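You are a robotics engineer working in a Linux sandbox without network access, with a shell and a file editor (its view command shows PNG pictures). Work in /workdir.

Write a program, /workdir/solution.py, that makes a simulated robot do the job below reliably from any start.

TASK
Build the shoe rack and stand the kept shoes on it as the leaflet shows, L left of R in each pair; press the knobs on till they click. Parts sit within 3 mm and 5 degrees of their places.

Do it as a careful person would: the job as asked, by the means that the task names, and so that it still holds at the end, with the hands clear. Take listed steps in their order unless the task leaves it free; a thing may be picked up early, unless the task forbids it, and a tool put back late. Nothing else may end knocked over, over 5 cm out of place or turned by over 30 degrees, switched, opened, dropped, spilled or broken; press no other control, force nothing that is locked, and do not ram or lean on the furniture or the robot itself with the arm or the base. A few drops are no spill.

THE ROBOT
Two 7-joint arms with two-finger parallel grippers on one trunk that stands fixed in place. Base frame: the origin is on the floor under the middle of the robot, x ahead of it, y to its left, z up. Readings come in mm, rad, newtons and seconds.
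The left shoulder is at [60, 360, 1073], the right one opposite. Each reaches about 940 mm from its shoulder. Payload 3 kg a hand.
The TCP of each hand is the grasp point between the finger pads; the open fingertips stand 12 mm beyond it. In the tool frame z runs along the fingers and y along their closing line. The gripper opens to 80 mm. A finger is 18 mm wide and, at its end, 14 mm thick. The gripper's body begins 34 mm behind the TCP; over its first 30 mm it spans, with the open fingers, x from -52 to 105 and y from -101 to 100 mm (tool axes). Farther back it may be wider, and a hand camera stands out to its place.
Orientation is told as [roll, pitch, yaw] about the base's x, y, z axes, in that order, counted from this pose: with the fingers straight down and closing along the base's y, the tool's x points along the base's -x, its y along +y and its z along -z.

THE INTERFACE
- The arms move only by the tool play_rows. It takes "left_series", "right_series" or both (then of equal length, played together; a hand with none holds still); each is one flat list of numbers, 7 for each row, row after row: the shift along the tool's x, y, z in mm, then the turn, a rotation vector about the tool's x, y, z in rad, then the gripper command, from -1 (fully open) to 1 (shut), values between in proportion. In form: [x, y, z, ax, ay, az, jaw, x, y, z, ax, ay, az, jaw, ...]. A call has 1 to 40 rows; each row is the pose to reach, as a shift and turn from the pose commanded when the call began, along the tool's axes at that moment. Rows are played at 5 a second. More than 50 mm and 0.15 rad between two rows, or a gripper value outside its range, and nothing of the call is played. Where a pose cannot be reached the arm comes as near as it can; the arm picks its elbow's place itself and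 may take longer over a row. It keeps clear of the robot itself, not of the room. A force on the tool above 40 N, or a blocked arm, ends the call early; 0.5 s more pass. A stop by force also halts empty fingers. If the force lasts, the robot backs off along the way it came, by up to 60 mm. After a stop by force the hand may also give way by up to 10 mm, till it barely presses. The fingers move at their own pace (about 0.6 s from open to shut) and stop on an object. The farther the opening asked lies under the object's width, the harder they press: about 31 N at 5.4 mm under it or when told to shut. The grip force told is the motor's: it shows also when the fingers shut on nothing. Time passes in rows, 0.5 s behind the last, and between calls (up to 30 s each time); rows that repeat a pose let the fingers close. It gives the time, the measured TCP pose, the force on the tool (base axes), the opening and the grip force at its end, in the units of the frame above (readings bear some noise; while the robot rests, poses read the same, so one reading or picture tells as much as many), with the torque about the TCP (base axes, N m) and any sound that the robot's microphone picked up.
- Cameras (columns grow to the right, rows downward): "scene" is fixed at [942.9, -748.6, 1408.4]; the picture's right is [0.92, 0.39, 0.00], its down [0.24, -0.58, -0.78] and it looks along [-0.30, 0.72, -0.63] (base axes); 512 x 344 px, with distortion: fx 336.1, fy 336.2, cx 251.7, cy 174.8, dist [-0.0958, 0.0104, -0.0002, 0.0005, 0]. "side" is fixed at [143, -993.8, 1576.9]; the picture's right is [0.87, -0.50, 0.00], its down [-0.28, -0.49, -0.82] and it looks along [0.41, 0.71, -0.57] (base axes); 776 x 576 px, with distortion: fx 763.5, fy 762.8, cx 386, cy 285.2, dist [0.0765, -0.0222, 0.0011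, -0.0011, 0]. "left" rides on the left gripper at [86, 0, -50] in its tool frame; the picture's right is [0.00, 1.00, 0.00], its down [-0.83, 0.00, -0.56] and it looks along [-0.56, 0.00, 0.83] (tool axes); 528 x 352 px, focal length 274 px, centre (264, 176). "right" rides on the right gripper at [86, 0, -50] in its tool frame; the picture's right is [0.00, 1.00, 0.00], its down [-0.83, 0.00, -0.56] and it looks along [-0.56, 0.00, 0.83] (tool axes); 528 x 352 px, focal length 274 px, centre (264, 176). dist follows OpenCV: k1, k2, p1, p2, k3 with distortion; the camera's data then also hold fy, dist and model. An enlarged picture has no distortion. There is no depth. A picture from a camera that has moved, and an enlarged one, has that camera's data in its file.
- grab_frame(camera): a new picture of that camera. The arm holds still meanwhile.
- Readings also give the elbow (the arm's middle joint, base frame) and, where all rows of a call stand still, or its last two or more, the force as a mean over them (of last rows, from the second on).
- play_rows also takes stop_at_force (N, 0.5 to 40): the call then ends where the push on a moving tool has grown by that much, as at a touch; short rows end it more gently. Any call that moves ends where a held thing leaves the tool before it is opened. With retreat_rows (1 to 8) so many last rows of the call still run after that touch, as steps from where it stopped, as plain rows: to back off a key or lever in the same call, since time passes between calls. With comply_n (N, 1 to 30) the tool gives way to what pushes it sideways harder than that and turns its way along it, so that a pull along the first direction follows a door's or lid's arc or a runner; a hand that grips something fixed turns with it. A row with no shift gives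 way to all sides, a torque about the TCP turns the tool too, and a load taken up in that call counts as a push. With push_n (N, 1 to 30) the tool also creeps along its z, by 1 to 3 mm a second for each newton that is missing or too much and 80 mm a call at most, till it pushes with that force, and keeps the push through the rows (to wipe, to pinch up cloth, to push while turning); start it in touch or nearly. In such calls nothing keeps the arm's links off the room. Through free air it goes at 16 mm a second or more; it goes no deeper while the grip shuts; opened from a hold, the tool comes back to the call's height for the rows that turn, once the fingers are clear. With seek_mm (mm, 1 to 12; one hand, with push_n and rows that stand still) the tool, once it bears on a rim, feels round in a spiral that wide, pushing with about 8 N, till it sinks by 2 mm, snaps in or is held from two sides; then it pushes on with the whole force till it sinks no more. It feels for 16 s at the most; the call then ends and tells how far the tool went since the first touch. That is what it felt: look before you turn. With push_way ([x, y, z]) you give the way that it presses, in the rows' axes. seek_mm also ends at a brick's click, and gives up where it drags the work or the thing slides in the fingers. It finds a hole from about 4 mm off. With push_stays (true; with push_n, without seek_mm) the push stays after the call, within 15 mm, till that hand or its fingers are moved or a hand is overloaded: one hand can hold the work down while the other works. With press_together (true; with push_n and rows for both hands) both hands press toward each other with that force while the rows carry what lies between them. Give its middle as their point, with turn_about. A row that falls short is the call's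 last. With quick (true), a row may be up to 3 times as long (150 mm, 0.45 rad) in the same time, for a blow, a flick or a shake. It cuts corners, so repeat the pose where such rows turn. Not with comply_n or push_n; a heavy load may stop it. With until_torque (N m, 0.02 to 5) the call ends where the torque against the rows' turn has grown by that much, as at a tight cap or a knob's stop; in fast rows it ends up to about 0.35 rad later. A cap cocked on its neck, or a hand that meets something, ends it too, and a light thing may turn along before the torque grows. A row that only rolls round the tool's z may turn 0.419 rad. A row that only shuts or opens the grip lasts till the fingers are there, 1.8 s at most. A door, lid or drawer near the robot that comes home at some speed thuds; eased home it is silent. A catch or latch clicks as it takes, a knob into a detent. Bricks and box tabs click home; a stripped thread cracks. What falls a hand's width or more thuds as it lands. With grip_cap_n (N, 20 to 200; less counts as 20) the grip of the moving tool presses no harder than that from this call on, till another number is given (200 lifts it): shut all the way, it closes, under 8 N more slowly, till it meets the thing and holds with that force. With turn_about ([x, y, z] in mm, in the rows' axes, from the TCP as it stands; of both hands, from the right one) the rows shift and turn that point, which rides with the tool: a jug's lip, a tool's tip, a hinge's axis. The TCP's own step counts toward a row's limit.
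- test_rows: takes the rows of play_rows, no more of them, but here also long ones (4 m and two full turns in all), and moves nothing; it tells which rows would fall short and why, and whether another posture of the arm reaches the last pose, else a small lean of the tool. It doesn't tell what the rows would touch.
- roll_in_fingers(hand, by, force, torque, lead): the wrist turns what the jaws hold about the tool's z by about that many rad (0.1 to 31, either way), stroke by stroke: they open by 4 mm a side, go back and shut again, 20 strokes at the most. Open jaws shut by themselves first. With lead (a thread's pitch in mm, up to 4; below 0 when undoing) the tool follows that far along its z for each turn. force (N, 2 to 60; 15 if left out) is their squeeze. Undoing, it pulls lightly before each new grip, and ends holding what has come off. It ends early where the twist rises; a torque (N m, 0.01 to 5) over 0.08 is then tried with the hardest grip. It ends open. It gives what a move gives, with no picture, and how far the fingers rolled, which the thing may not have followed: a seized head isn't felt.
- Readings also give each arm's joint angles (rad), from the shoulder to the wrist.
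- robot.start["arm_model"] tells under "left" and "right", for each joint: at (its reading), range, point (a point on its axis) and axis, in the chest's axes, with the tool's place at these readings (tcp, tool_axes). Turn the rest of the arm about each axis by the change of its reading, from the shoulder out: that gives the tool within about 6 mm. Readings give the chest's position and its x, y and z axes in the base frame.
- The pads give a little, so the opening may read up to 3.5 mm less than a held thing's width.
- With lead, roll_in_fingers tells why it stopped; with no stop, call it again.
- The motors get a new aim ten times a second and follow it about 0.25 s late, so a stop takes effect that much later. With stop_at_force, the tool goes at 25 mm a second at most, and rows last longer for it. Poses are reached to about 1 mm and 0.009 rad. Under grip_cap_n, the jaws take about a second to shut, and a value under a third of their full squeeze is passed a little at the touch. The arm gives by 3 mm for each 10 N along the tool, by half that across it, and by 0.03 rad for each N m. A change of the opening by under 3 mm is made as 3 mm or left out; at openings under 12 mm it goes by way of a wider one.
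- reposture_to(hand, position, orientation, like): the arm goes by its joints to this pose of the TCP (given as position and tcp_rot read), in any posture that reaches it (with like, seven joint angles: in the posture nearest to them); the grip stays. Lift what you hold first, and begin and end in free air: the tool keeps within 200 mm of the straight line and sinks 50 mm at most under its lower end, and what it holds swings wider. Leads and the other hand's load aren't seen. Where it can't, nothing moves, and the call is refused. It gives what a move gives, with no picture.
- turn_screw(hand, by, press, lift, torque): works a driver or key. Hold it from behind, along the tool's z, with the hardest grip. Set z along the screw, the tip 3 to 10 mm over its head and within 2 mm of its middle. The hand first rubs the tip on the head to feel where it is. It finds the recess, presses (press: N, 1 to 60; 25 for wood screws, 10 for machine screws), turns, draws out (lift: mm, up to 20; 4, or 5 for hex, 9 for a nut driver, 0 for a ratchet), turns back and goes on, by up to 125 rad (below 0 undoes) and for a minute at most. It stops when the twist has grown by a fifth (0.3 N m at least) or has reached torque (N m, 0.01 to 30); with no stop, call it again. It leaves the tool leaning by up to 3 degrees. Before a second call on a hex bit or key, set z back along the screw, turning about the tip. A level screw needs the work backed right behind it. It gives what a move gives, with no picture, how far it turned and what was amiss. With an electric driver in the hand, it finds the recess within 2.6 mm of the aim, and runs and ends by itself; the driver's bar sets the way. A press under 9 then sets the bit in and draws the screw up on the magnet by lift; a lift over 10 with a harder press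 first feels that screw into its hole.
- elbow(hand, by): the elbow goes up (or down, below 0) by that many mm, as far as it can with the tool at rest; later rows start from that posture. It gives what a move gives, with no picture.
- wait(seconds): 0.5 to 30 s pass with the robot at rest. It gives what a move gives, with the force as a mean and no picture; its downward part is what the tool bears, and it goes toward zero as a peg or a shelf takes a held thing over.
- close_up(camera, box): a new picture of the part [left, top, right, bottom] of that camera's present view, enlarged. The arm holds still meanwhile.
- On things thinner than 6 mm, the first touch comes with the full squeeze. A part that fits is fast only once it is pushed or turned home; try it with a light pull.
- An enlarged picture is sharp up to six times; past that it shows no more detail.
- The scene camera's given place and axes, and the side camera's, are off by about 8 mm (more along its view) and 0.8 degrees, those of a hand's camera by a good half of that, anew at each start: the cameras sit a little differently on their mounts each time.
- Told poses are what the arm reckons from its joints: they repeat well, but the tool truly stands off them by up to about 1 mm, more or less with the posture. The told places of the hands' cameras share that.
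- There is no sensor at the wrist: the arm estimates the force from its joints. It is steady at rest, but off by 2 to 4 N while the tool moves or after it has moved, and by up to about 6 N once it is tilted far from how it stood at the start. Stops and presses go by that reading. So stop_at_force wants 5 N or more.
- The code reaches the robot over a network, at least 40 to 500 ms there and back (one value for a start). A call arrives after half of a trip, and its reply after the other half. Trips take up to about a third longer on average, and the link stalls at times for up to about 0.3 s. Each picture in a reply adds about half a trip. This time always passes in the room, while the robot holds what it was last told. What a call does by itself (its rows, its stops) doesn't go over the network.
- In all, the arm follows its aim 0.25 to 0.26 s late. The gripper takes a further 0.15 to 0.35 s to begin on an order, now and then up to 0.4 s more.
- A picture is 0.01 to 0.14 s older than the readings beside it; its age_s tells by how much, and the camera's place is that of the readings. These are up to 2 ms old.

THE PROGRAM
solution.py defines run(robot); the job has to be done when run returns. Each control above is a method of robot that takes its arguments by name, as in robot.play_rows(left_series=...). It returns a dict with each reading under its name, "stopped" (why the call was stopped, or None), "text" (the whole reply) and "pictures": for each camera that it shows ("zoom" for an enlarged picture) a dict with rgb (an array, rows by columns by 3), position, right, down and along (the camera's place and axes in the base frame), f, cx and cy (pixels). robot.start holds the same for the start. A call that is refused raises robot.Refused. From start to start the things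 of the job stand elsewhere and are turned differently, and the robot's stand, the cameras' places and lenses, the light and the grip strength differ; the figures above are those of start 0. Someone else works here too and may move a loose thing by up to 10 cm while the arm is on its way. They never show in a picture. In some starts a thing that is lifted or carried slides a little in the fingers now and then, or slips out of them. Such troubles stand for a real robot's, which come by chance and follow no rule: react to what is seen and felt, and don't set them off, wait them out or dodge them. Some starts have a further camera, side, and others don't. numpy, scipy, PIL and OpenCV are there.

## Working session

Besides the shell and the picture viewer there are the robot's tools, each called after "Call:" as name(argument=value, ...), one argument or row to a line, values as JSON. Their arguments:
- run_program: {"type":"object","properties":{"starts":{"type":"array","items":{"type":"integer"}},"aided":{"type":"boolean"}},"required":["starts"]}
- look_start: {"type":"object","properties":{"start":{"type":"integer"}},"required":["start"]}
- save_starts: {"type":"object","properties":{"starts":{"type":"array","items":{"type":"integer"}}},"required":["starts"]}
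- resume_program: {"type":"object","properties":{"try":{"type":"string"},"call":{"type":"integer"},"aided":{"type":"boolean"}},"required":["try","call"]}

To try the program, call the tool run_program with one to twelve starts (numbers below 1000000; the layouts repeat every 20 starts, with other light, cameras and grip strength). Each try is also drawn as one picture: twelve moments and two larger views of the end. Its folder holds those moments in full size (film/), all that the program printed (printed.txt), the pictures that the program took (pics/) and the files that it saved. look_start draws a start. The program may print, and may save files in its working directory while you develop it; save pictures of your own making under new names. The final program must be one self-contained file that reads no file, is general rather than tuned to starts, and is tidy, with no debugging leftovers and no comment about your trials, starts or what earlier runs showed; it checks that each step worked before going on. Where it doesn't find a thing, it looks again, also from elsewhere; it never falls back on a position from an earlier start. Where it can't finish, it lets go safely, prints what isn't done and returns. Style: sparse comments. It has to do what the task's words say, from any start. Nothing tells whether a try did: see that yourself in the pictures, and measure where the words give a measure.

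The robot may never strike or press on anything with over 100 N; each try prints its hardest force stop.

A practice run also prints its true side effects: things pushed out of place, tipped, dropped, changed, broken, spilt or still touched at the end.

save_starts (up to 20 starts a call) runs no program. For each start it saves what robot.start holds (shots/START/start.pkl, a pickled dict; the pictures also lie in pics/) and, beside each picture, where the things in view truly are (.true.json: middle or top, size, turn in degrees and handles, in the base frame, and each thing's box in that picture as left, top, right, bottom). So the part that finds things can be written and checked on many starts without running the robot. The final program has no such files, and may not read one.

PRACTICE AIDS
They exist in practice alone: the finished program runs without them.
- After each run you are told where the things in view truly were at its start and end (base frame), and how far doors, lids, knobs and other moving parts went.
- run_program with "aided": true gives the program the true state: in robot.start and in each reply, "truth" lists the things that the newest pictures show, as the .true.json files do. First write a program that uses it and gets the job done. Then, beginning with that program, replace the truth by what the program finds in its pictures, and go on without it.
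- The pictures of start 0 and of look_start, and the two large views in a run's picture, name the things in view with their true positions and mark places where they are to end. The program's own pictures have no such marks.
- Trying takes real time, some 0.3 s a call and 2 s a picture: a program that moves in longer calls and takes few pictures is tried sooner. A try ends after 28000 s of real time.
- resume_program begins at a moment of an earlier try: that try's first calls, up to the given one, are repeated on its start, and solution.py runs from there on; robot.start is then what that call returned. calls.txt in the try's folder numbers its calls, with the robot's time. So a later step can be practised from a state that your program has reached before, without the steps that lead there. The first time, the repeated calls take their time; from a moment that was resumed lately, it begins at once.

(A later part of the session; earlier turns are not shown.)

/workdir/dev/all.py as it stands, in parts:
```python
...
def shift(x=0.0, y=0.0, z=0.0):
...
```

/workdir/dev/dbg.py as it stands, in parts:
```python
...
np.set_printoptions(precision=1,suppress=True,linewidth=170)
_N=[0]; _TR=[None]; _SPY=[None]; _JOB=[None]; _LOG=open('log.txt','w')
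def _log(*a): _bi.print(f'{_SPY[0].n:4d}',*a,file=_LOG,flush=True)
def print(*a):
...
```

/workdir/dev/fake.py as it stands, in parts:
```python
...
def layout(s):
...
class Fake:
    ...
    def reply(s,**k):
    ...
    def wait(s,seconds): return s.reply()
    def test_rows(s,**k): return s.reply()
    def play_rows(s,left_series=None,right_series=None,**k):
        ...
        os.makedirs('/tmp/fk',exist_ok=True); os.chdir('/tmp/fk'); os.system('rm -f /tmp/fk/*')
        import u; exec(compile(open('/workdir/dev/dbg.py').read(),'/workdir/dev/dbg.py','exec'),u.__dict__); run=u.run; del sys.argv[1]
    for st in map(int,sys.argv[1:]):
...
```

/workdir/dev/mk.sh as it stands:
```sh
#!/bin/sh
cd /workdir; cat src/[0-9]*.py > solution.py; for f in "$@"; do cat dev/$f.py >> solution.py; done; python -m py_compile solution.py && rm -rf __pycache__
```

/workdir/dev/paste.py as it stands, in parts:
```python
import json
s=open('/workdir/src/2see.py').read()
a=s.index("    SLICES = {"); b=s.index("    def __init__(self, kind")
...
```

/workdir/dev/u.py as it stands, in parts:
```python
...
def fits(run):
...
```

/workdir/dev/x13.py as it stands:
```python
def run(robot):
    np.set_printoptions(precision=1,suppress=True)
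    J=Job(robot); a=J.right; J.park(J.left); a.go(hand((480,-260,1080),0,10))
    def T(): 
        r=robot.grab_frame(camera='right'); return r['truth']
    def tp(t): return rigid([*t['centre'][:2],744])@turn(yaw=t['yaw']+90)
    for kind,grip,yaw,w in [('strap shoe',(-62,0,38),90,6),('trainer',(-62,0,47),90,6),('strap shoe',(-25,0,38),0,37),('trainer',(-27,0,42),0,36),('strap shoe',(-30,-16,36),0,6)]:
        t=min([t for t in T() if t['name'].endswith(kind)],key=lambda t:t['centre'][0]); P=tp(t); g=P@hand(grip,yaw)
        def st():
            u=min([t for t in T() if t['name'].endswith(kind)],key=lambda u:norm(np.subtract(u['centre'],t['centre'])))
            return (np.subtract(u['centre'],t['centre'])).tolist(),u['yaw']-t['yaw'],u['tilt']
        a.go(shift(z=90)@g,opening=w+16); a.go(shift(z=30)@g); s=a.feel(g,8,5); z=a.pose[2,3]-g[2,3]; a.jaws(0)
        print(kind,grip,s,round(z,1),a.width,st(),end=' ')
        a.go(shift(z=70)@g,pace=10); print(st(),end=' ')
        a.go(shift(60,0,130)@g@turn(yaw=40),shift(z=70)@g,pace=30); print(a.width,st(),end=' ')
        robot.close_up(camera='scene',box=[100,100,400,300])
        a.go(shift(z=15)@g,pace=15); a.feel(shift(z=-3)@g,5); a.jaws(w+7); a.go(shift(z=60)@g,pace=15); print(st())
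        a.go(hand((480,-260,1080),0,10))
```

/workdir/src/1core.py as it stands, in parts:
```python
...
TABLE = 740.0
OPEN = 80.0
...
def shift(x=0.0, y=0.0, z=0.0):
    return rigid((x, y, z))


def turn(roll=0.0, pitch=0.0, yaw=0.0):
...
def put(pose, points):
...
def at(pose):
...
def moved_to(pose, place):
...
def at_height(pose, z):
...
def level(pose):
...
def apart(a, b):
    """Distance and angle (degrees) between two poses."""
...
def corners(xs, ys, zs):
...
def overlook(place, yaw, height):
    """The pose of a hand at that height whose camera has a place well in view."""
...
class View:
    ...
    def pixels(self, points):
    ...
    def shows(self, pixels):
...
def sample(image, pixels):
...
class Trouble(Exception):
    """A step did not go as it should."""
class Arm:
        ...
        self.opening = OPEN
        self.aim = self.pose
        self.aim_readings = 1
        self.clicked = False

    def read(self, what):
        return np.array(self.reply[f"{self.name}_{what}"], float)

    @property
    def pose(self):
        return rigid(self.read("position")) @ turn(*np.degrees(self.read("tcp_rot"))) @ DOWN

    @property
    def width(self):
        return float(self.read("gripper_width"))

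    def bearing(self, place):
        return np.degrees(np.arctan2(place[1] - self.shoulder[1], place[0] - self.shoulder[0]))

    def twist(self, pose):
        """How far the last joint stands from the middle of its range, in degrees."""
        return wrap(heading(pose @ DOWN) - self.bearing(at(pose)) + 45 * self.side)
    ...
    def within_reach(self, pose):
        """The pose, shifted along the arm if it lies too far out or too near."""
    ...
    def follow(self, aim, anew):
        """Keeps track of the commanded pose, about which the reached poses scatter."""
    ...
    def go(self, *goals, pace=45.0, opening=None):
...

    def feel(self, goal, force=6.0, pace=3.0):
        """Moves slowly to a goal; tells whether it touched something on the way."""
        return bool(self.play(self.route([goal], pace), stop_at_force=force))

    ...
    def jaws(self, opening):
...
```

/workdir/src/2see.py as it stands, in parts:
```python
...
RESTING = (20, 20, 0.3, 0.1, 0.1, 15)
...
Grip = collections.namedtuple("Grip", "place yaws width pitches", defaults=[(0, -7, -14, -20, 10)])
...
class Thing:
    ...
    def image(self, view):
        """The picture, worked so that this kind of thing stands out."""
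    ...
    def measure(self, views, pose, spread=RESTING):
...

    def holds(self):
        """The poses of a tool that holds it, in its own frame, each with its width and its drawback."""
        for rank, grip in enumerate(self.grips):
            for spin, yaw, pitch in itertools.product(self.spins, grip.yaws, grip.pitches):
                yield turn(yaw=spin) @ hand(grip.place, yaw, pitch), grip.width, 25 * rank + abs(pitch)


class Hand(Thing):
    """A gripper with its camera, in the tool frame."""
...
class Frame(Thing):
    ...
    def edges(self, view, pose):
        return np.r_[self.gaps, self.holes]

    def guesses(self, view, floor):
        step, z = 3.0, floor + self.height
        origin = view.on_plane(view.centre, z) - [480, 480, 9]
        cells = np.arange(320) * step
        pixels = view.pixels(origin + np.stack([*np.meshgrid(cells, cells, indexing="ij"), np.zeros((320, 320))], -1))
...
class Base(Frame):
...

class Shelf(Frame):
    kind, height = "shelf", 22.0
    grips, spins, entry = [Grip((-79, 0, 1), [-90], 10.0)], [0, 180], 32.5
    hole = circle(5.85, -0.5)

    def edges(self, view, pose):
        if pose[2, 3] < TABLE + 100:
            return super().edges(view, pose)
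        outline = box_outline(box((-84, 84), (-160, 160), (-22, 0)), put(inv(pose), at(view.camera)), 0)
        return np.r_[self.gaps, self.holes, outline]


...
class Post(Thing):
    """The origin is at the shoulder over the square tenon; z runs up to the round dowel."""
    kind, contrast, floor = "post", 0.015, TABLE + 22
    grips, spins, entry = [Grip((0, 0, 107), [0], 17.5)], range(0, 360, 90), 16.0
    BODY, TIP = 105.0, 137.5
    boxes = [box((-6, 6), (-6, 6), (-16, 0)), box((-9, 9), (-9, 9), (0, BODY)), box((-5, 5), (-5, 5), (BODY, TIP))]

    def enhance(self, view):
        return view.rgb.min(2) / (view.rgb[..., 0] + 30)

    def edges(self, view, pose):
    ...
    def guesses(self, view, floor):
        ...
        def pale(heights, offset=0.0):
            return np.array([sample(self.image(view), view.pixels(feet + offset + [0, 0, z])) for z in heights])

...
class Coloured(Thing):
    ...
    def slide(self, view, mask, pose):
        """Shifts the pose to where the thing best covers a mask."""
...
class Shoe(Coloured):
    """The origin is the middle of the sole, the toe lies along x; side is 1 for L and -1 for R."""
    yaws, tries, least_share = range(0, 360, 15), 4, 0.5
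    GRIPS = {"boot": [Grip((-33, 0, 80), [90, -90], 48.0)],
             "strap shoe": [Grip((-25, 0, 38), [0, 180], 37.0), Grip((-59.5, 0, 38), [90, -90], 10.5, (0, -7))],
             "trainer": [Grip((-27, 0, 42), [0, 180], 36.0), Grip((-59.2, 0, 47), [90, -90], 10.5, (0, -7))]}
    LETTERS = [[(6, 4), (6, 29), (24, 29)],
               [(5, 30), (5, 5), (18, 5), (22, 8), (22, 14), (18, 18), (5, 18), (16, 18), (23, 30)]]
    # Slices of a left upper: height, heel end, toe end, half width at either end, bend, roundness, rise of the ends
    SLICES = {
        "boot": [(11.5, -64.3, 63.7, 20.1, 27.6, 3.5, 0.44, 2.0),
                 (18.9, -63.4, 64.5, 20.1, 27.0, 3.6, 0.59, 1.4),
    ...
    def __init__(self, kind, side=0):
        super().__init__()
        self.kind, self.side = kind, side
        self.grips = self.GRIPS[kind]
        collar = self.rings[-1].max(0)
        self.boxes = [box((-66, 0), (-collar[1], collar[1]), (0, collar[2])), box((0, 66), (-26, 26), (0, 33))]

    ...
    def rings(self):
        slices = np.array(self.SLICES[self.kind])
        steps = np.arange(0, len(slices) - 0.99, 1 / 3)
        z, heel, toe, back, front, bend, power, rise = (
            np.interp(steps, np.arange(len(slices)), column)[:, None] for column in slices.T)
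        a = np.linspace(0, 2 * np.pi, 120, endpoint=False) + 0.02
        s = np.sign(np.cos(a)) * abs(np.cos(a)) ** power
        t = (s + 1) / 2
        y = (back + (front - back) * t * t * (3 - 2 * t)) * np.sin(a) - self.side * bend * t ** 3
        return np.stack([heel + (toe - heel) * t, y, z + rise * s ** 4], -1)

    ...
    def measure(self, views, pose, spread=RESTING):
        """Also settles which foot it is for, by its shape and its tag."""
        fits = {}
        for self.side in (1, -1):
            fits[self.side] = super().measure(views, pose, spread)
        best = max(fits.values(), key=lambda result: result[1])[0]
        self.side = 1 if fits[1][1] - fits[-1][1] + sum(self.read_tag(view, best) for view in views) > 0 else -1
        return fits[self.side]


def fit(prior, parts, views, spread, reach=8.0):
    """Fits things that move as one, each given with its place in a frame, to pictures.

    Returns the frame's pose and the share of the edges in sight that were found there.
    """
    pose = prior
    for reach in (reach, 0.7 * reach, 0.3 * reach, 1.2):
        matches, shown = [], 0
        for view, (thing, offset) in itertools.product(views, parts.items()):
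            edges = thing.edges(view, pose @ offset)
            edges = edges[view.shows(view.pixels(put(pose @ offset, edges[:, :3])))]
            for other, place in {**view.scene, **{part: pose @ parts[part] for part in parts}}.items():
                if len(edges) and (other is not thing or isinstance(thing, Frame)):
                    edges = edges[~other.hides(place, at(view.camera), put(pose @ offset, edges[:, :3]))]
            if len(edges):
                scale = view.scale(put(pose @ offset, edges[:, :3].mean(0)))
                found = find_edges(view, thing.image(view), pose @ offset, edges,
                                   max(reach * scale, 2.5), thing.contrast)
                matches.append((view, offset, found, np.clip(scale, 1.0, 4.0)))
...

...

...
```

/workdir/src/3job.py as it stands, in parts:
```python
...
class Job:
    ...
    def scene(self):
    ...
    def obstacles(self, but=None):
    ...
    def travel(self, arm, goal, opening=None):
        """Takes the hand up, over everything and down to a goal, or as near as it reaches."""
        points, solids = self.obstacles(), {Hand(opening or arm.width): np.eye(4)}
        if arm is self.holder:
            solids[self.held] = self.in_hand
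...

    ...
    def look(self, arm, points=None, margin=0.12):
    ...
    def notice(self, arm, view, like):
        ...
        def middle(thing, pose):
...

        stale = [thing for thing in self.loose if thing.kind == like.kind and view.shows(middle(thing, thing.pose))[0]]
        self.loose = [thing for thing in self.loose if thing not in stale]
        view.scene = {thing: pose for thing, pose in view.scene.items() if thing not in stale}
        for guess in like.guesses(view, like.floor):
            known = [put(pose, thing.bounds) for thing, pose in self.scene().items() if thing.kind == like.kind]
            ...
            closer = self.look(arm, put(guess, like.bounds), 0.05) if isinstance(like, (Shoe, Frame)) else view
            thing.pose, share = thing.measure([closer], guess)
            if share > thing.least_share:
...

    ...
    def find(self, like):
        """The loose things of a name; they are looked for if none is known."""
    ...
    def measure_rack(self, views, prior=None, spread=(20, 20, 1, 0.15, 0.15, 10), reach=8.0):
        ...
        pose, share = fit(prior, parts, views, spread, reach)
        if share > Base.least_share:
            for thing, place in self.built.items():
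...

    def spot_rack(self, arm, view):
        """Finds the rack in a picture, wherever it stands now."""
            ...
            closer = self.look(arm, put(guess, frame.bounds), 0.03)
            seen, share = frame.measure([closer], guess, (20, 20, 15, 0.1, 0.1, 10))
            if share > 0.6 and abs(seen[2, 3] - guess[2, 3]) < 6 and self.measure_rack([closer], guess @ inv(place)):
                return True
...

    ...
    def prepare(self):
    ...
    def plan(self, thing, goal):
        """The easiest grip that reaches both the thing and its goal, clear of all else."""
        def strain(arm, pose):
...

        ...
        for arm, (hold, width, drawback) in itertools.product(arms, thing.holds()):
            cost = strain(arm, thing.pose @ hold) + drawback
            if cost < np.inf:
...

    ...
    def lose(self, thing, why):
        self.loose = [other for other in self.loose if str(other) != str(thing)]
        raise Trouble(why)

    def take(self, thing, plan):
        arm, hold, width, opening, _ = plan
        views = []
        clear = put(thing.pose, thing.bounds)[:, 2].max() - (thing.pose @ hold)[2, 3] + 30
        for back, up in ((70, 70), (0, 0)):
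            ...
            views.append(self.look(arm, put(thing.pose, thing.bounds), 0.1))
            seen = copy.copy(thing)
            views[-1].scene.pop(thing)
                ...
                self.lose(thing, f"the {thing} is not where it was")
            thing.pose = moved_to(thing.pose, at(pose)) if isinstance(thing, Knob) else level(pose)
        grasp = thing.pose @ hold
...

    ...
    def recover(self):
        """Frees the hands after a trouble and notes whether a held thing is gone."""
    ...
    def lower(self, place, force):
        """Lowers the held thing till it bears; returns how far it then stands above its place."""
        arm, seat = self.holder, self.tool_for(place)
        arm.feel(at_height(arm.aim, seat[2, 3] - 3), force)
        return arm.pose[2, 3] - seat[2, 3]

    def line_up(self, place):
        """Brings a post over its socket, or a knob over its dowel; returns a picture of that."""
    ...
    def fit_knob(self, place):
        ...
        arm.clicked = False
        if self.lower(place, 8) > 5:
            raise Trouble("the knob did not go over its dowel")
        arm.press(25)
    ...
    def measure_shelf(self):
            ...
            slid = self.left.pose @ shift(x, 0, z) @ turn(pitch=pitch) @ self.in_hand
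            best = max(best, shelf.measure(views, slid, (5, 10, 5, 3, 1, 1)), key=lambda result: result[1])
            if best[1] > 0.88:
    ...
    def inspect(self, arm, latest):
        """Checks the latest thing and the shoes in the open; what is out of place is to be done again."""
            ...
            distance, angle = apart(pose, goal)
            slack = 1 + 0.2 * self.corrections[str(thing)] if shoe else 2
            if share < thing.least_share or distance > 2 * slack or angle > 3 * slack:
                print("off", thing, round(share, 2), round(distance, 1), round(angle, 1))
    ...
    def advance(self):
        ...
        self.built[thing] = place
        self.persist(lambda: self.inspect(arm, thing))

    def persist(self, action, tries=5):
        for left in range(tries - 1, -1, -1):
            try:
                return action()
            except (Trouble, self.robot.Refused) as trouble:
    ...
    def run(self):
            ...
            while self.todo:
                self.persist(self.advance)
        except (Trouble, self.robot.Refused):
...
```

View /workdir/v/a.png

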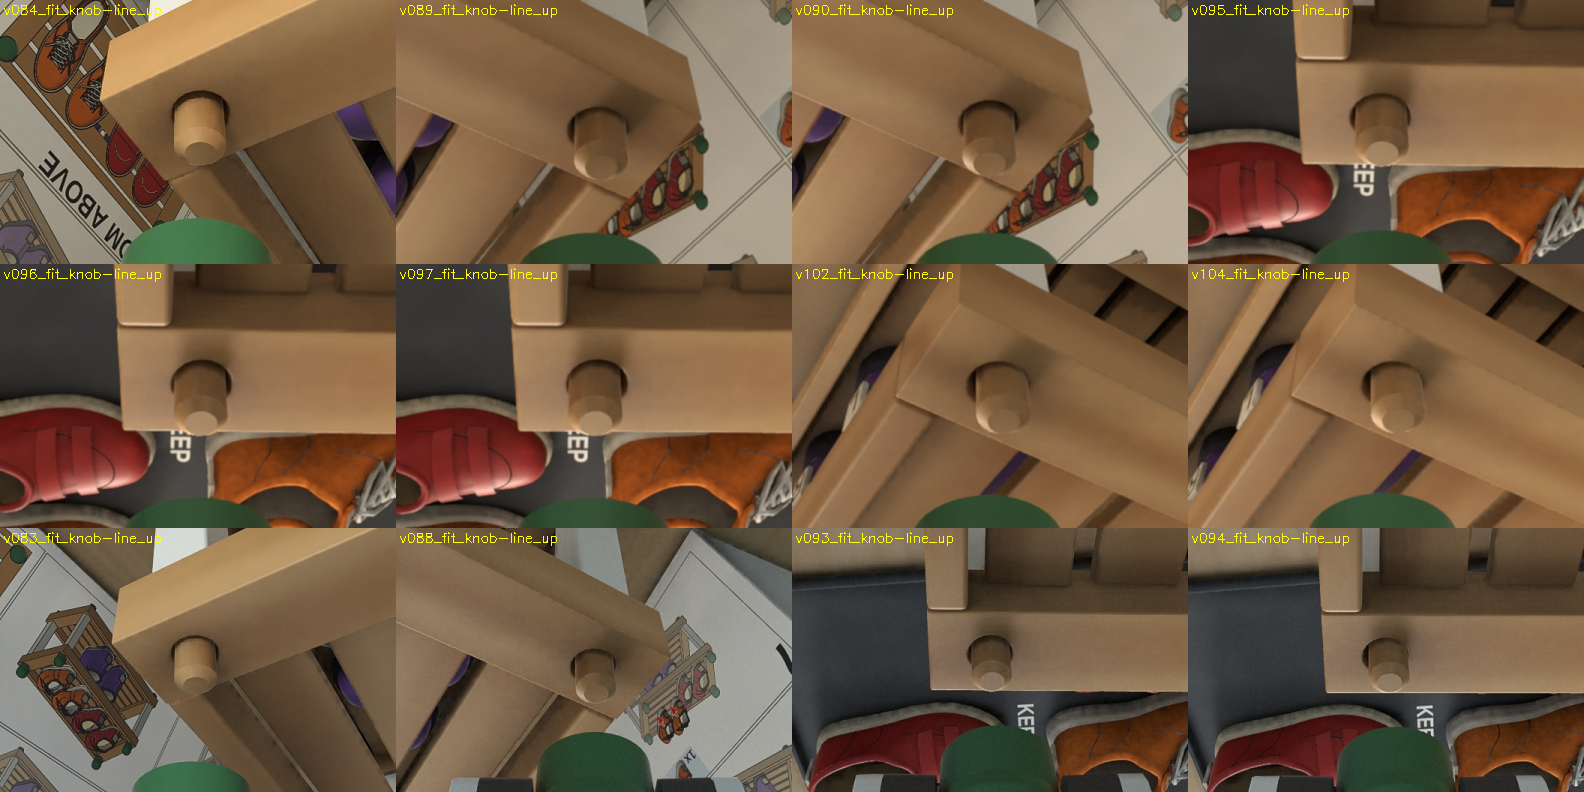

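```bash
cd /workdir && awk '$1>=364 && $1<=381' runs/019_start18/log.txt | grep "trainer" | cut -c1-140; for s in 1 6 13 14 18; do echo "== $s"; dev/lg 019_start$s 0 600 "inspect (boot|strap|trainer)|rack \[" | awk '/inspect/{ if ($0 ~ /\[[0-9]+\] s/) {v=$6}; if (v!=rv) {print "   R", r; print}} / rack /{r=$0; sub(/.*err/,"",r); rv=$4}' | sed 's/fit[0-9]* inspect//; s/tilt.*//; s/\[[0-9]*\] s/s/' | paste - - | cut -c1-150; done; python dev/m.py a 3 $(ls runs/019_start18/v*take.png | tail -3)
```

```text
 365 fit144 take trainer L [123] s0.84 [-0.6 -0.6  0.1] [-0.  -0.  -0.1] err [0.  0.7] z 0.2 yaw -0.1 tilt 0.0/0
 365 fit145 take trainer R [123] s0.62 [-0.7 -2.2 -0.1] [ 0.   0.  -2.4] err [-0.2 -0.9] z -0.0 yaw -2.4 tilt 0.0/0
 367 fit146 take trainer L [123, 124] s0.45 [-0.1  0.   0.2] [-0. -0. -0.] err [-67.   -4.3] z 0.4 yaw 1.8 tilt 0.0/0
 367 fit147 take trainer R [123, 124] s0.37 [-0.5 -1.6 -0. ] [ 0.  -0.  -2.4] err [-67.6  -5.9] z 0.1 yaw -0.5 tilt 0.0/0
 367 PRINT the trainer L is not where it was
 371 fit148 find-notice trainer L [126] s0.51 [-5.7  1.2  0. ] [-0.   0.   0.5] err [7.2 1.1] z 0.0 yaw -172.5 tilt 0.0/0
 371 fit149 find-notice trainer R [126] s0.40 [-5.2  1.4  0. ] [-0.   0.  -5.7] err [6.7 0.9] z 0.0 yaw -178.7 tilt 0.0/0
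 372 fit150 find-notice trainer L [127] s0.63 [ 1.3 -0.3 -0. ] [ 0. -0.  5.] err [3.2 1.7] z -0.0 yaw 4.0 tilt 0.0/0
 372 fit151 find-notice trainer R [127] s0.87 [ 0.2 -1.8  0.2] [-0.  -0.1  1.9] err [2.1 0.1] z 0.2 yaw 0.9 tilt 0.1/0
 374 fit152 take trainer L [128] s0.28 [ 0.  -0.6  0. ] [-0.   0.  -5.6] err [7.2 1.7] z 0.0 yaw -178.2 tilt 0.0/0
 374 fit153 take trainer R [128] s0.30 [-0.1 -1.8  0. ] [ 0.   0.  -9.3] err [7.3 3. ] z 0.0 yaw 178.1 tilt 0.0/0
 374 PRINT the trainer L is not where it was
 378 fit154 find-notice trainer L [130] s0.52 [-6.7  0.4  0. ] [-0.   0.   0.7] err [7.2 1.2] z 0.0 yaw -172.3 tilt 0.0/0
 378 fit155 find-notice trainer R [130] s0.38 [-6.4  0.7  0. ] [-0.   0.  -5.6] err [6.9 0.9] z 0.0 yaw -178.6 tilt 0.0/0
 379 fit156 find-notice trainer L [131] s0.60 [ 2.3 -0.6 -0.1] [-0.   0.   5.1] err [3.2 2. ] z -0.1 yaw 4.1 tilt 0.0/0
 379 fit157 find-notice trainer R [131] s0.87 [ 1.2 -2.5  0.2] [-0.  -0.1  1.8] err [2.  0.2] z 0.2 yaw 0.8 tilt 0.1/0
 381 fit158 take trainer L [132] s0.27 [-0.5 -0.3  0. ] [-0.   0.  -6.1] err [7.7 1.5] z 0.0 yaw -178.4 tilt 0.0/0
 381 fit159 take trainer R [132] s0.23 [-0.6 -2.1  0. ] [  0.   -0.  -12.1] err [7.8 3.3] z 0.0 yaw 175.6 tilt 0.0/0
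 381 PRINT the trainer L is not where it was
== 1
   R 	 59  boot L s0.83 [0. 0.2 -0.] [0. -0. 0.8] err [-1. 0.8] z -0.4 yaw 0.5 
   R 	 74  boot L s0.75 [0.3 0.1 0.] [0. -0.1 0.5] err [-0.9 0.7] z -0.8 yaw 0.3 
   R 	 75  boot R s0.75 [-0. -0.6 0.2] [-0. -0.1 -0.2] err [-0.4 0.] z -0.5 yaw 0.5 
   R 	 107  boot L s0.78 [0.1 0.1 0.1] [0. -0.1 0.6] err [-1. 0.8] z -0.7 yaw 0.4 
   R 	 107  boot R s0.73 [-0.2 -0.7 0.3] [-0. -0.1 -0.3] err [-0.4 0.1] z -0.5 yaw 0.5 
   R 	 127  boot L s0.72 [-0. -0. 0.] [0. -0.1 0.5] err [1.3 1.] z -0.6 yaw 0.2 
   R 	 127  boot R s0.70 [-0.1 -1.1 -0.1] [-0.1 -0.1 -0.5] err [1.9 -0.] z -0.6 yaw 0.2 
   R 	 146  boot L s0.71 [-0.1 -0. 0.] [0. -0.1 0.6] err [1.1 0.9] z -0.6 yaw 0.2 
   R 	 146  boot R s0.69 [-0.1 -1.1 -0.1] [-0.1 -0. -0.6] err [1.9 -0.1] z -0.6 yaw 0.1 
   R 	 165  boot L s0.70 [-0.1 -0.1 0.1] [0. -0. 0.6] err [1.4 0.9] z -0.9 yaw 0.2 
   R 	 165  boot R s0.71 [-0.3 -1.2 -0.] [-0. -0. -0.8] err [1.9 -0.1] z -0.9 yaw -0.2 
   R 	 330  strap shoe L s0.74 [-0.1 -0.7 0.1] [-0. -0. -0.2] err [-0.6 1.] z -2.5 yaw 0.5 
   R 	 345  strap shoe L s0.74 [-0.1 -0.5 -0.] [0. -0. 0.] err [-0.3 1.1] z -2.8 yaw 0.7 
   R 	 346  strap shoe R s0.89 [-0.4 2.1 0.1] [0. -0. 3.] err [0.1 -0.2] z -2.2 yaw 0.7 
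   R 	 364  strap shoe L s0.74 [-0.2 -0.7 -0.] [0. -0. 0.1] err [1.6 1.5] z -1.7 yaw 0.6 
   R 	 365  strap shoe R s0.93 [0.4 1. -0.] [-0. -0. 0.2] err [1.9 0.2] z -1.4 yaw -0.3 
   R 	 383  strap shoe L s0.76 [-0.2 -0.6 -0.1] [0. -0. 0.] err [-0.6 1.2] z -2.4 yaw 0.7 
   R 	 383  strap shoe R s0.74 [0.2 1.1 0.1] [0. -0. 0.6] err [-0.5 -0.] z -1.9 yaw 0.3 
   R 	 384  trainer L s0.78 [-1.1 -1. 0.2] [-0. -0. 0.] err [-0.9 0.9] z -1.3 yaw -0.3 
   R 	 425  strap shoe L s0.75 [-0.1 -0.6 0.] [0. -0. 0.2] err [-0.5 1.2] z -2.7 yaw -0.2 
   R 	 425  strap shoe R s0.74 [0.2 1.2 0.1] [0. -0. 0.5] err [-0.5 0.] z -2.2 yaw 0.2 
   R 	 425  trainer L s0.79 [-0.7 -1.2 0.2] [0. -0. 0.] err [-0.6 0.6] z -1.7 yaw -0.3 
   R 	 426  trainer R s0.65 [1.5 1.2 0.3] [0. -0.1 -0.1] err [0.4 -0.9] z -1.2 yaw 0.6 
== 6
   R 	 60  boot L s0.81 [0.8 -0. -0.] [0. -0. 1.] err [0.4 0.1] z -1.2 yaw 0.3 
   R 	 75  boot L s0.69 [0.6 -0.2 0.1] [-0. -0. 0.9] err [0.3 0.] z -0.9 yaw 0.2 
   R 	 76  boot R s0.70 [1.5 -1. 0.1] [0. -0. 0.] err [0.3 -0.8] z -0.9 yaw 0.3 
   R 	 95  boot L s0.69 [0.4 -0.6 0.2] [-0. -0.1 0.8] err [-0.6 -0.3] z -1.1 yaw 0.1 
   R 	 95  boot R s0.64 [1.9 -1.8 0.1] [-0.1 -0.1 0.7] err [0.1 -1.5] z -1.3 yaw 1.0 
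   R 	 111  boot L s0.69 [0.3 -0.3 0.1] [0. -0.1 1.] err [-0.9 -0.2] z -0.8 yaw 0.3 
   R 	 112  boot R s0.67 [-0.1 -0.6 0.2] [-0. -0.1 -0.] err [-1. -0.5] z -0.7 yaw 1.3 
   R 	 130  boot L s0.69 [0.3 -0.3 0.2] [0. -0.1 0.6] err [-0.2 0.2] z -0.8 yaw -0.0 
   R 	 130  boot R s0.63 [1. -1.3 0.] [-0.1 -0.1 0.8] err [0.8 -0.8] z -1.1 yaw 2.2 
   R 	 149  boot L s0.66 [0.5 -0.4 0.2] [-0. -0.1 1.] err [0. -0.7] z 0.7 yaw 0.3 
   R 	 149  boot R s0.70 [1.2 -1.5 -0.] [-0.1 -0.1 0.6] err [1. -1.7] z 0.8 yaw 1.9 
   R 	 168  boot L s0.70 [0.9 -0.3 0.2] [0. -0.1 0.3] err [0.7 -0.8] z 0.3 yaw -0.3 
   R 	 168  boot R s0.67 [1.2 -1.4 0.] [-0.1 -0.1 0.5] err [1.3 -1.9] z 0.3 yaw 1.9 
   R 	 342  strap shoe L s0.75 [-0.2 -0.7 0.1] [-0. -0. -0.4] err [-0.3 1.] z -2.4 yaw -0.2 
   R 	 357  strap shoe L s0.74 [-0.2 -0.7 -0.1] [0. -0. -0.3] err [-0.1 1.2] z -2.5 yaw -0.0 
   R 	 358  strap shoe R s0.88 [1.2 2.5 0.1] [0. -0. 3.1] err [0.5 -0.6] z -2.1 yaw 0.4 
   R 	 376  strap shoe L s0.72 [-0.1 -0.2 -0.1] [0. -0. -0.2] err [-0.3 1.] z -1.4 yaw 0.0 
   R 	 377  strap shoe R s0.86 [-0.6 0.3 0.1] [0. -0. 1.] err [0.4 -1.4] z -0.8 yaw 0.3 
== 13
   R 	 59  boot L s0.82 [-0.5 0.7 -0.] [0. -0. 1.] err [-1. 1.2] z -1.4 yaw 0.1 
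   R 	 74  boot L s0.73 [-0.6 0.4 0.2] [-0. -0.1 0.9] err [-1.2 0.8] z -0.9 yaw 0.0 
   R 	 75  boot R s0.75 [0.1 -0.7 0.2] [-0. -0.1 -0.1] err [-0.8 -0.2] z -0.8 yaw 1.1 
   R 	 94  boot L s0.76 [-0.5 0.4 0.] [0. -0. 0.9] err [0.8 0.7] z -0.3 yaw -0.5 
   R 	 94  boot R s0.76 [0.1 -1.2 0.2] [-0. -0.1 0.1] err [0.4 -0.6] z 0.1 yaw 0.8 
   R 	 113  boot L s0.73 [-0.7 0.3 0.2] [-0. -0.1 0.9] err [0.6 0.5] z -0.2 yaw -0.5 
   R 	 113  boot R s0.69 [0.1 -1.1 0.1] [-0. -0.1 0.3] err [0.5 -0.8] z -0.2 yaw 0.9 
   R 	 133  boot L s0.71 [-0.6 0.1 0.2] [-0. -0.1 1.] err [0.8 0.5] z -0.1 yaw -0.4 
   R 	 133  boot R s0.72 [0.1 -1.2 0.2] [-0. -0.1 0.2] err [0.5 -0.7] z 0.0 yaw 0.8 
   R 	 152  boot L s0.72 [-0.5 0.4 0.1] [0. -0. 0.9] err [1. 0.5] z -0.3 yaw -0.5 
   R 	 152  boot R s0.69 [0.2 -1.1 0.1] [-0. -0.1 0.2] err [0.7 -0.9] z -0.2 yaw 0.9 
   R 	 306  strap shoe L s0.74 [-0.7 -0.6 0.1] [0. -0. -0.7] err [1.2 0.4] z -1.7 yaw -0.1 
   R 	 324  strap shoe L s0.67 [-0.5 -0.3 -0.2] [0. -0. -0.3] err [-1.1 1.1] z -2.7 yaw 0.8 
   R 	 325  strap shoe R s0.83 [-0.3 3.9 0.] [0. -0. 5.9] err [0.1 0.4] z -2.3 yaw 1.0 
   R 	 343  strap shoe L s0.75 [-0.8 -0.1 -0.1] [0. -0. 0.1] err [1.1 1.2] z -2.1 yaw -0.4 
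   R 	 344  strap shoe R s0.87 [-0.7 1.5 0.1] [0. -0. 0.3] err [1.5 -0.1] z -1.5 yaw -0.2 
   R 	 362  strap shoe L s0.77 [-0.4 0.1 -0.1] [0. -0. 0.1] err [-0.8 1.7] z -2.7 yaw 0.1 
   R 	 362  strap shoe R s0.86 [-0.4 1.9 0.1] [0. -0. 0.4] err [0. 0.5] z -2.3 yaw 0.5 
   R 	 363  trainer L s0.85 [0.5 -0.6 0.3] [-0. -0.1 -0.5] err [-0.1 0.2] z -1.7 yaw -0.4 
   R 	 406  strap shoe L s0.75 [-0.3 0.2 -0.1] [0. -0. 0.] err [-0.9 1.8] z -2.8 yaw 0.1 
   R 	 406  strap shoe R s0.86 [-0.4 2. 0.] [0. -0. 0.4] err [-0.2 0.8] z -2.4 yaw 0.5 
   R 	 406  trainer L s0.85 [0.2 -0.5 0.4] [-0. -0. -0.] err [-0.6 0.4] z -1.8 yaw 0.1 
   R 	 407  trainer R s0.76 [1.1 0.9 0.3] [-0. -0.1 -0.1] err [1.1 -0.1] z -1.6 yaw 1.0 
== 14
   R 	 59  boot L s0.82 [-0.7 -0.4 0.] [0. -0. 0.9] err [-0.9 -0.1] z -0.5 yaw -0.4 
   R 	 74  boot L s0.72 [-0.3 -0.3 -0.] [0. -0. 0.8] err [-0.7 0.2] z -0.5 yaw -0.4 
   R 	 75  boot R s0.68 [-1.4 0.2 0.2] [-0. -0.1 0.3] err [-0.2 -0.3] z -0.4 yaw 0.1 
   R 	 93  boot L s0.72 [-0.6 -0.4 0.] [0. -0.1 0.8] err [-0.7 -0.1] z -0.4 yaw -0.4 
   R 	 93  boot R s0.66 [-1.4 0.1 0.2] [-0. -0.1 0.5] err [0.1 -0.4] z -0.3 yaw 0.4 
   R 	 113  boot L s0.75 [-0.8 -0.3 0.1] [0. -0.1 1.] err [0.2 0.8] z -0.2 yaw -0.5 
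   R 	 113  boot R s0.69 [-1.4 0.1 0.3] [0. -0.1 0.3] err [0.8 0.3] z -0.3 yaw -0.2 
   R 	 133  boot L s0.76 [-0.6 -0.5 0.2] [-0. -0.1 0.9] err [0.5 0.6] z -0.7 yaw -0.7 
   R 	 133  boot R s0.70 [-1.4 -0.1 0.2] [-0. -0.1 0.6] err [0.9 0.1] z -0.9 yaw 0.0 
   R 	 152  boot L s0.74 [-0.8 -0.3 0.2] [-0. -0.1 0.8] err [0.1 0.8] z -0.5 yaw -0.7 
   R 	 152  boot R s0.69 [-1.5 0.1 0.3] [-0. -0.1 0.6] err [0.7 0.2] z -0.6 yaw 0.0 
== 18
   R 	 60  boot L s0.84 [-1.9 2. 0.] [0. -0. 0.8] err [-0.3 1.6] z -1.7 yaw 0.6 
   R 	 79  boot L s0.84 [1. 1.3 0.2] [0. -0.1 0.3] err [-0.3 0.3] z -0.6 yaw 0.3 
   R 	 97  boot L s0.73 [1.1 0.9 0.1] [-0. -0. 0.1] err [-0.2 1.4] z -1.3 yaw -0.1 
   R 	 98  boot R s0.76 [-0.9 0.4 -0.1] [-0.1 -0.1 -0.] err [-0.4 -0.1] z -1.6 yaw 0.8 
   R 	 117  boot L s0.71 [1.1 0.9 0.2] [-0. -0.1 0.1] err [-0.5 0.3] z -0.5 yaw 0.2 
   R 	 117  boot R s0.69 [-1. 0.5 0.3] [0. -0.1 0.3] err [-0.4 -1.2] z -0.3 yaw 1.4 
   R 	 136  boot L s0.71 [1.1 0.8 0.3] [-0. -0.1 0.3] err [-0.5 0.2] z -0.2 yaw 0.3 
   R 	 136  boot R s0.69 [-1.1 0.5 0.3] [-0. -0.1 0.3] err [-0.5 -1.2] z -0.1 yaw 1.4 
   R 	 155  boot L s0.68 [1.1 0.6 0.3] [-0. -0.1 0.2] err [-0.2 -0.1] z -0.4 yaw 0.2 
   R 	 155  boot R s0.68 [-0.9 0.3 0.3] [0. -0.1 0.3] err [-0.1 -1.4] z -0.2 yaw 1.4 
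   R 	 174  boot L s0.71 [1.3 1. 0.2] [0. -0.1 0.] err [-0.2 0.] z -0.1 yaw 0.2 
   R 	 174  boot R s0.71 [-0.8 0.5 0.3] [-0. -0.1 0.1] err [0. -1.4] z -0.0 yaw 1.3 
   R 	 325  strap shoe L s0.74 [2.1 0.1 0.1] [-0. -0. 0.1] err [0.1 1.3] z -3.0 yaw -0.1 
   R 	 344  strap shoe L s0.73 [-1.1 -1.9 0.1] [-0. -0. -0.8] err [-0.2 0.1] z -2.0 yaw 0.2 
   R 	 362  strap shoe L s0.75 [-1.2 -1.9 -0.1] [0. -0. -0.7] err [-0.3 1.8] z -3.4 yaw 0.1 
   R 	 363  strap shoe R s0.88 [-0.2 -1.4 0.2] [0. -0. -1.7] err [0.6 0.3] z -2.9 yaw 0.1 
```

View /workdir/v/a.png

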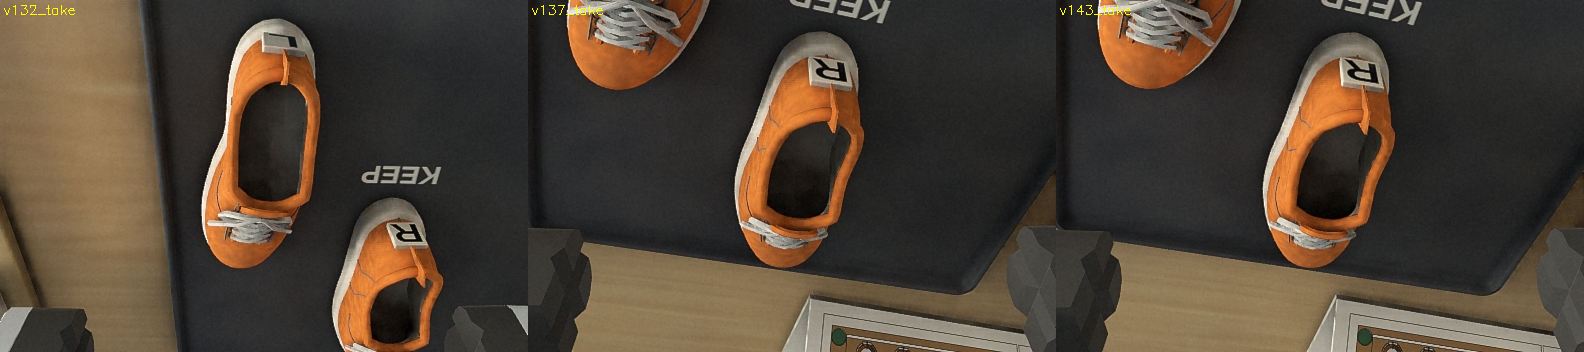

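```bash
cd /workdir && cat > dev/ed.py <<'EOF'
def edit(p,*pairs):
    p='/workdir/'+p; s=open(p).read()
    for a,b in zip(pairs[::2],pairs[1::2]):
        if isinstance(a,tuple):
            i=s.index(a[0]); j=s.index(a[1],i); s=s[:i]+b+s[j:]
        else:
            assert s.count(a)==1,(s.count(a),a); s=s.replace(a,b)
    open(p,'w').write(s)
EOF
cd dev; python - <<'EOF'
from ed import edit
edit('src/1core.py',
'''    def feel(self, goal''','''    def raise_elbow(self):
        """Brings the elbow back over the arm when it has swung out, away from walls."""
        out, elbow = at(self.pose) - self.shoulder, self.read("elbow") - self.shoulder
        if abs(np.cross(out, elbow)[2]) > 70 * norm(out[:2]):
            self.reply = self.robot.elbow(hand=self.name, by=200)
            self.follow(self.aim, self.reply["stopped"])

    def feel(self, goal''')
edit('src/2see.py',
'kind, contrast, floor = "post", 0.015,','kind, contrast, floor = "post", 0.02,',
'return view.rgb.min(2) / (view.rgb[..., 0] + 30)','return (view.rgb.min(2) / (view.rgb[..., 0] + 30)) ** 2',
'return np.array([sample(self.image(view), view.pixels(feet + offset','return np.sqrt([sample(self.image(view), view.pixels(feet + offset',
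('    GRIPS = {"boot"','    LETTERS'),'''    GRIPS = {"boot": [Grip((-33, 0.7, 80), [90, -90], 48.0)],
             "strap shoe": [Grip((-25, 1.5, 38), [0, 180], 37.0), Grip((-59.5, 1.5, 38), [90, -90], 10.5, (0, -7))],
             "trainer": [Grip((-27, 1.6, 42), [0, 180], 36.0), Grip((-59.2, 1.5, 47), [90, -90], 10.5, (0, -7))]}
''',
'''        self.grips = self.GRIPS[kind]
''','',
'''    @property
    def rings(self):''','''    @property
    def grips(self):
        return [grip._replace(place=np.multiply(grip.place, (1, self.side, 1))) for grip in self.GRIPS[self.kind]]

    @property
    def rings(self):''',
'- self.side * bend * t ** 3','+ self.side * (0.7 - bend * t ** 3)',
'''    def holds(self):''','''    def identify(self, view, guess):
        """Measures it from a rough guess."""
        return self.measure([view], guess)

    def holds(self):''',
'''        return fits[self.side]
''','''        return fits[self.side]

    def identify(self, view, guess):
        mask = self.mask(view)
        guesses = [self.slide(view, mask, guess @ turn(yaw=yaw))[1] for yaw in (0, 180)]
        pose, _ = max((self.measure([view], guess) for guess in guesses), key=lambda result: result[1])
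        return self.measure([view], level(pose))
''',
'''class Shelf(Frame):
    kind, height = "shelf", 22.0''','''class Shelf(Frame):
    kind, height = "shelf", 22.0''')
edit('src/3job.py',
'''        points, solids = self.obstacles(), {Hand(opening or arm.width): np.eye(4)}
''','''        if apart(arm.aim, goal)[0] > 60:
            arm.raise_elbow()
        points, solids = self.obstacles(), {Hand(opening or arm.width): np.eye(4)}
''',
('        stale = [thing for thing in self.loose','        for guess in like.guesses'),'''        for thing in self.loose[:]:
            if thing.kind == like.kind and view.shows(middle(thing, thing.pose))[0]:
                pose, share = fit(thing.pose, {thing: np.eye(4)}, [view], RESTING)
                if share < max(thing.least_share, 0.65) or apart(pose, thing.pose)[0] > 6:
                    self.loose.remove(thing)
                    del view.scene[thing]
''',
'thing.pose, share = thing.measure([closer], guess)','thing.pose, share = thing.identify(closer, guess)',
('        if share > Base.least_share:','    def spot_rack'),'''        if share < (0.52 if any(isinstance(thing, Shelf) for thing in parts) else Base.least_share):
            return False
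        for thing, place in self.built.items():
            thing.pose = pose @ place
        return True

''',
'if share > 0.6 and abs(seen','if share > 0.52 and abs(seen',
'cost = strain(arm, thing.pose @ hold) + drawback','cost = strain(arm, thing.pose @ hold) + drawback + 6 * (arm is not self.watcher)',
'''        self.loose = [other for other in self.loose if str(other) != str(thing)]
''','''        self.loose = [other for other in self.loose if str(other) != str(thing)]
''',
('            seen = copy.copy(thing)','            thing.pose = moved_to(thing.pose, at(pose)) if'),'''            pose, share = thing.measure(views, level(thing.pose))
            if share < thing.least_share or fit(pose, {thing: np.eye(4)}, views[-1:], RESTING)[1] < thing.least_share:
                self.lose(thing, f"the {name} is not where it was")
            if str(thing) != name:
                raise Trouble(f"this is the {thing}, not the {name}")
''',
'''        views = []
        clear''','''        name, views = str(thing), []
        clear''',
('        arm.feel(at_height(arm.aim, seat[2, 3] - 3), force)','    def line_up'),'''        for _ in range(3):
            before = arm.pose[2, 3] - seat[2, 3]
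            arm.feel(at_height(arm.aim, seat[2, 3] - 3), force)
            left = arm.pose[2, 3] - seat[2, 3]
            if not 2.5 < left < min(before, self.held.entry) - 1:
                break
        return left

''',
'if self.lower(place, 8) > 5:\n            raise Trouble("the knob','if self.lower(place, 8) > 8:\n            raise Trouble("the knob',
'slack = 1 + 0.2 * self.corrections[str(thing)] if shoe else 2','slack = 1 + 0.25 * self.corrections[str(thing)] if shoe else 2',
'distance > 2 * slack','distance > 1.7 * slack',
'''        self.persist(lambda: self.inspect(arm, thing))
''','''        return arm, thing
''',
'def persist(self, action, tries=5):','def persist(self, action, *arguments, tries=6):',
'return action()','return action(*arguments)',
'self.persist(self.advance)','self.persist(self.inspect, *self.persist(self.advance))')
edit('dev/dbg.py',
'''            return r
        return call''','''            if k in('play_rows','elbow'):
                n=kw.get('hand') or n; _bi.print(s.n,k[:5],n,np.int32(r[n+'_position']),np.int32(np.degrees(r[n+'_tcp_rot'])),np.int32(r[n+'_elbow']),np.int32(np.degrees(r[n+'_joint angles'])),'|'.join(l for l in r['text'].split('\\n') if not l.startswith(('left_','right_','time_s','chest')))[:400],file=_J,flush=True)
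            return r
        return call''',
"_LOG=open('log.txt','w')","_LOG=open('log.txt','w'); _J=open('joints.txt','w')")
edit('dev/fake.py','    def test_rows(','    def elbow(s,**k): return s.reply()\n    def test_rows(')
EOF
cat > x18.py <<'EOF'

def _drops(robot):
    J=Job(robot); J.prepare(); a=J.right; rng=np.random.default_rng(int(at(a.pose).sum()*10)+int(J.base.pose[0,3]))
    B=level(J.base.pose); J.find(Shoe('boot',1)); S=[t for t in J.loose if isinstance(t,Shoe)]; home={t:at(t.pose) for t in S}
    for i,t in enumerate(sorted(S,key=lambda t:t.pose[1,3])):
        try:
            p=J.plan(t,t.pose); J.take(t,p._replace(arm=a))
            o=[u for u in J.loose if isinstance(u,Shoe) and u is not t]
            spot=at(o[rng.integers(len(o))].pose)+[rng.uniform(-40,40),rng.choice([-35,-25]),0] if i<2 else put(B,[[rng.uniform(-40,40),-160+rng.uniform(-15,5),0],[-90,rng.uniform(-80,0),0],[0,100,0],[20,-20,0]][i-2])
            z=(60,60,130,130,170,110)[i]
            J.travel(a,moved_to(t.pose,[*spot[:2],TABLE+50+z])@inv(J.in_hand)); J.held=J.holder=None; J.loose.remove(t); a.jaws(a.width+6); _log('DROP',t,z,a.reply.get('heard'))
            a.go(at_height(a.aim,1060),opening=OPEN); v=J.look(a)
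            c=min((x for x in v.truth if x['name'].endswith(t.kind)),key=lambda x:norm((x['centre']-spot)[:2]))
            _log('DROP',np.array(c['centre'])-[*spot[:2],740],c['tilt'],c['yaw'])
            for yaw in(-45,45): a.go(a.within_reach(overlook(np.array(c['centre']),yaw+a.bearing(c['centre']),980))); J.look(a,c['centre']+corners(*[(-65,65)]*2,[0]),0.05)
        except Exception as e:
            _log('DROP',t,repr(e)); J.recover()
_whole=_run
def _run(robot):
    y=[t for t in robot.start['truth'] if t['name'].endswith('base')][0]['centre'][1]
    (_whole if y in(51,100,9,103) else _drops)(robot)
EOF
export OMP_NUM_THREADS=1; python fake.py dbg 1 2>&1 | uniq | tail -3; python - <<'EOF'
from fake import *
print([(s,*[np.int32(at(o.pose)[:2]).tolist() for o in layout(s) if o.kind=='base'][0]) for s in range(20)])
EOF
./mk.sh dbg x18
```

```text
Not done: boot L, boot R, post, post, post, post, shelf, knob, knob, knob, knob, strap shoe L, strap shoe R, trainer L, trainer R
layout 1 errors 30 240 362 70 360 71 465 296 293 197 207 457 303 411 260 109 calls 52 pics 21 s
[(0, 789, 9), (1, 656, 51), (2, 744, 13), (3, 653, -47), (4, 699, 69), (5, 685, 49), (6, 586, 100), (7, 672, 49), (8, 712, 105), (9, 705, 58), (10, 705, 48), (11, 623, -57), (12, 663, 105), (13, 703, 109), (14, 604, 9), (15, 696, 69), (16, 551, 149), (17, 558, -1), (18, 556, 103), (19, 744, -44)]
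```

```bash
cd /workdir && dev/lg fk 30 70 | cut -c1-130 | tail -16
```

```text
 34 fit57 take boot R [18] s0.81 [0.2 -1.1 -0.1] [-0. 0. -2.7] 
 34 fit58 take boot L [18] s1.00 [-0. -0. 0.] [0. 0. 0.] 
 36 fit59 take boot L [18, 19] s1.00 [0. 0.2 -0.1] [0. 0. -0.1] 
 36 fit60 take boot R [18, 19] s0.79 [-0.1 0.1 -0.2] [-0. 0. -2.6] 
 36 fit61 take boot L [19] s1.00 [-0. 0. 0.] [-0. 0. -0.] 
 39 take-feel right [652.0, -348.0, 824.6] [-0. 0. 94.] F [0.0, 0.0, 0.0] w 64.0 0.0 t58 el [172 -344 1379]
 40 take-jaws right [652.0, -348.0, 824.6] [-0. 0. 94.] F [0.0, 0.0, 0.0] w 48.0 0.0 t59 el [172 -344 1379]
 43 lower-feel right [652.7, 85.2, 836.7] [-0. -0. 90.] F [0.0, 0.0, 0.0] w 48.0 0.0 t68 el [172 -344 1379]
 47 fit62 rack [20] s0.52 [-0.7 -0. 0.1] [0. 0. -0.1] 
 48 fit63 watch_rack-spot_rack base [21] s1.00 [-0.1 0.5 1.] [-0. 0.1 0.1] 
 48 fit64 rack [21] s1.00 [-0.1 0.5 1.] [-0. 0.1 0.1] 
 49 fit65 inspect boot L [22] s0.36 [14.5 3.3 0.1] [0. 0. -0.7] 
 49 PRINT off boot L 0.36 14.9 0.7
 66 fit99 take boot L [31] s0.20 [-5. 6.7 0.] [0. 0. 11.8] 
 66 fit100 take boot R [31] s0.18 [-2.7 -0.2 -0.] [0. 0. 15.2] 
 66 PRINT the boot L is not where it was
```

```bash
cd /workdir && dev/lg fk 0 33 | cut -c1-100 | head -12
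```

```text
 4 fit0 prepare-spot_rack base [2] s0.60 [2.5 0. -0.3] [-0. -0. -0.] 
 4 fit1 rack [2] s0.60 [2.4 0. -0.1] [0. 0. 0.] 
 9 fit7 rack [4] s0.71 [-0.2 0. 0.1] [0. 0. -0.] 
 9 fit8 prepare-align_camera base [4] s0.71 [0.1 -0. -0.1] [0. 0.2 0.] 
 12 fit9 rack [5] s0.64 [0.1 -0.1 0.3] [-0. -0. -0.] 
 12 fit10 prepare-align_camera base [5] s0.64 [-0. 0. 0.2] [-0.1 0.1 -0.] 
 14 fit11 rack [6] s0.60 [-0.1 0. 0.2] [-0. 0.1 0.] 
 14 fit12 prepare-align_camera base [6] s0.60 [-0.3 0. 1.8] [-0. 1.2 -0.] 
 17 fit13 rack [7] s0.71 [-0. -0.1 0.3] [0. 0. 0.] 
 17 fit14 prepare-align_camera base [7] s0.71 [0. 0. 0.1] [-0. 0.1 -0.] 
 20 fit15 rack [8] s0.64 [0.1 0.1 0.3] [0. -0. -0.] 
 20 fit16 prepare-align_camera base [8] s0.64 [-0. 0. 0.] [0. -0.1 0.] 
```

```bash
cd /workdir/dev; python - <<'EOF'
from ed import edit
edit('src/2see.py',
'''    def identify(self, view, guess):
        """Measures it from a rough guess."""
        return self.measure([view], guess)
''','''    def doubts(self, view, guess):
        """The poses that a rough guess may have been mistaken for."""
        return [guess]

    def identify(self, view, guess, spread=RESTING):
        fits = [self.measure([view], pose, spread) for pose in self.doubts(view, guess)]
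        return self.measure([view], level(best_of(fits)[0]), spread) if len(fits) > 1 else fits[0]
''',
('''    def identify(self, view, guess):
        mask =''','''

def fit('''),'''    def doubts(self, view, guess):
        mask = self.mask(view)
        return [self.slide(view, mask, guess @ turn(yaw=yaw))[1] for yaw in (0, 180)]


def best_of(fits):
    return max(fits, key=lambda result: result[1])
''',
'best = max(fits.values(), key=lambda result: result[1])[0]','best = best_of(fits.values())[0]',
'''        return np.r_[self.gaps, self.holes]

    def guesses''','''        return np.r_[self.gaps, self.holes]

    def doubts(self, view, guess):
        return [guess @ shift(x) for x in (0, 29, -29)]

    def guesses''')
edit('src/3job.py','seen, share = frame.measure([closer], guess, (20','seen, share = frame.identify(closer, guess, (20',
'best = max(best, shelf.measure(views, slid, (5, 10, 5, 3, 1, 1)), key=lambda result: result[1])','best = best_of([best, shelf.measure(views, slid, (5, 10, 5, 3, 1, 1))])')
edit('dev/x18.py',"['centre'][1]","['centre'][0]","(51,100,9,103)","(656,586,604)")
EOF
export OMP_NUM_THREADS=1; python fake.py dbg 1 2>&1 | uniq | tail -3; ./mk.sh dbg x18
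```

```text
Not done: boot L, boot R, post, post, post, post, shelf, knob, knob, knob, knob, strap shoe L, strap shoe R, trainer L, trainer R
layout 1 errors 30 240 362 70 360 71 465 296 293 197 207 457 303 411 260 109 calls 52 pics 21 s
```

```bash
cd /workdir && dev/lg fk 0 33 | cut -c1-100 | head -6; python dev/m.py a 2 runs/fk/v00[12]*.png
```

```text
 4 fit0 spot_rack-identify base [2] s0.60 [2.5 0. -0.3] [-0. -0. -0.] 
 4 fit1 spot_rack-identify base [2] s0.43 [0.2 -0. 3.5] [0. -0. 0.] 
 4 fit2 spot_rack-identify base [2] s1.00 [1.7 -2. 1.3] [0. -0. 0.] 
 4 fit3 spot_rack-identify base [2] s1.00 [-0. 0. 0.] [0. -0. 0.] 
 4 fit4 rack [2] s0.60 [2.4 0. -0.1] [0. 0. 0.] 
 9 fit10 rack [4] s0.71 [-0.2 0. 0.1] [0. 0. -0.] 
```

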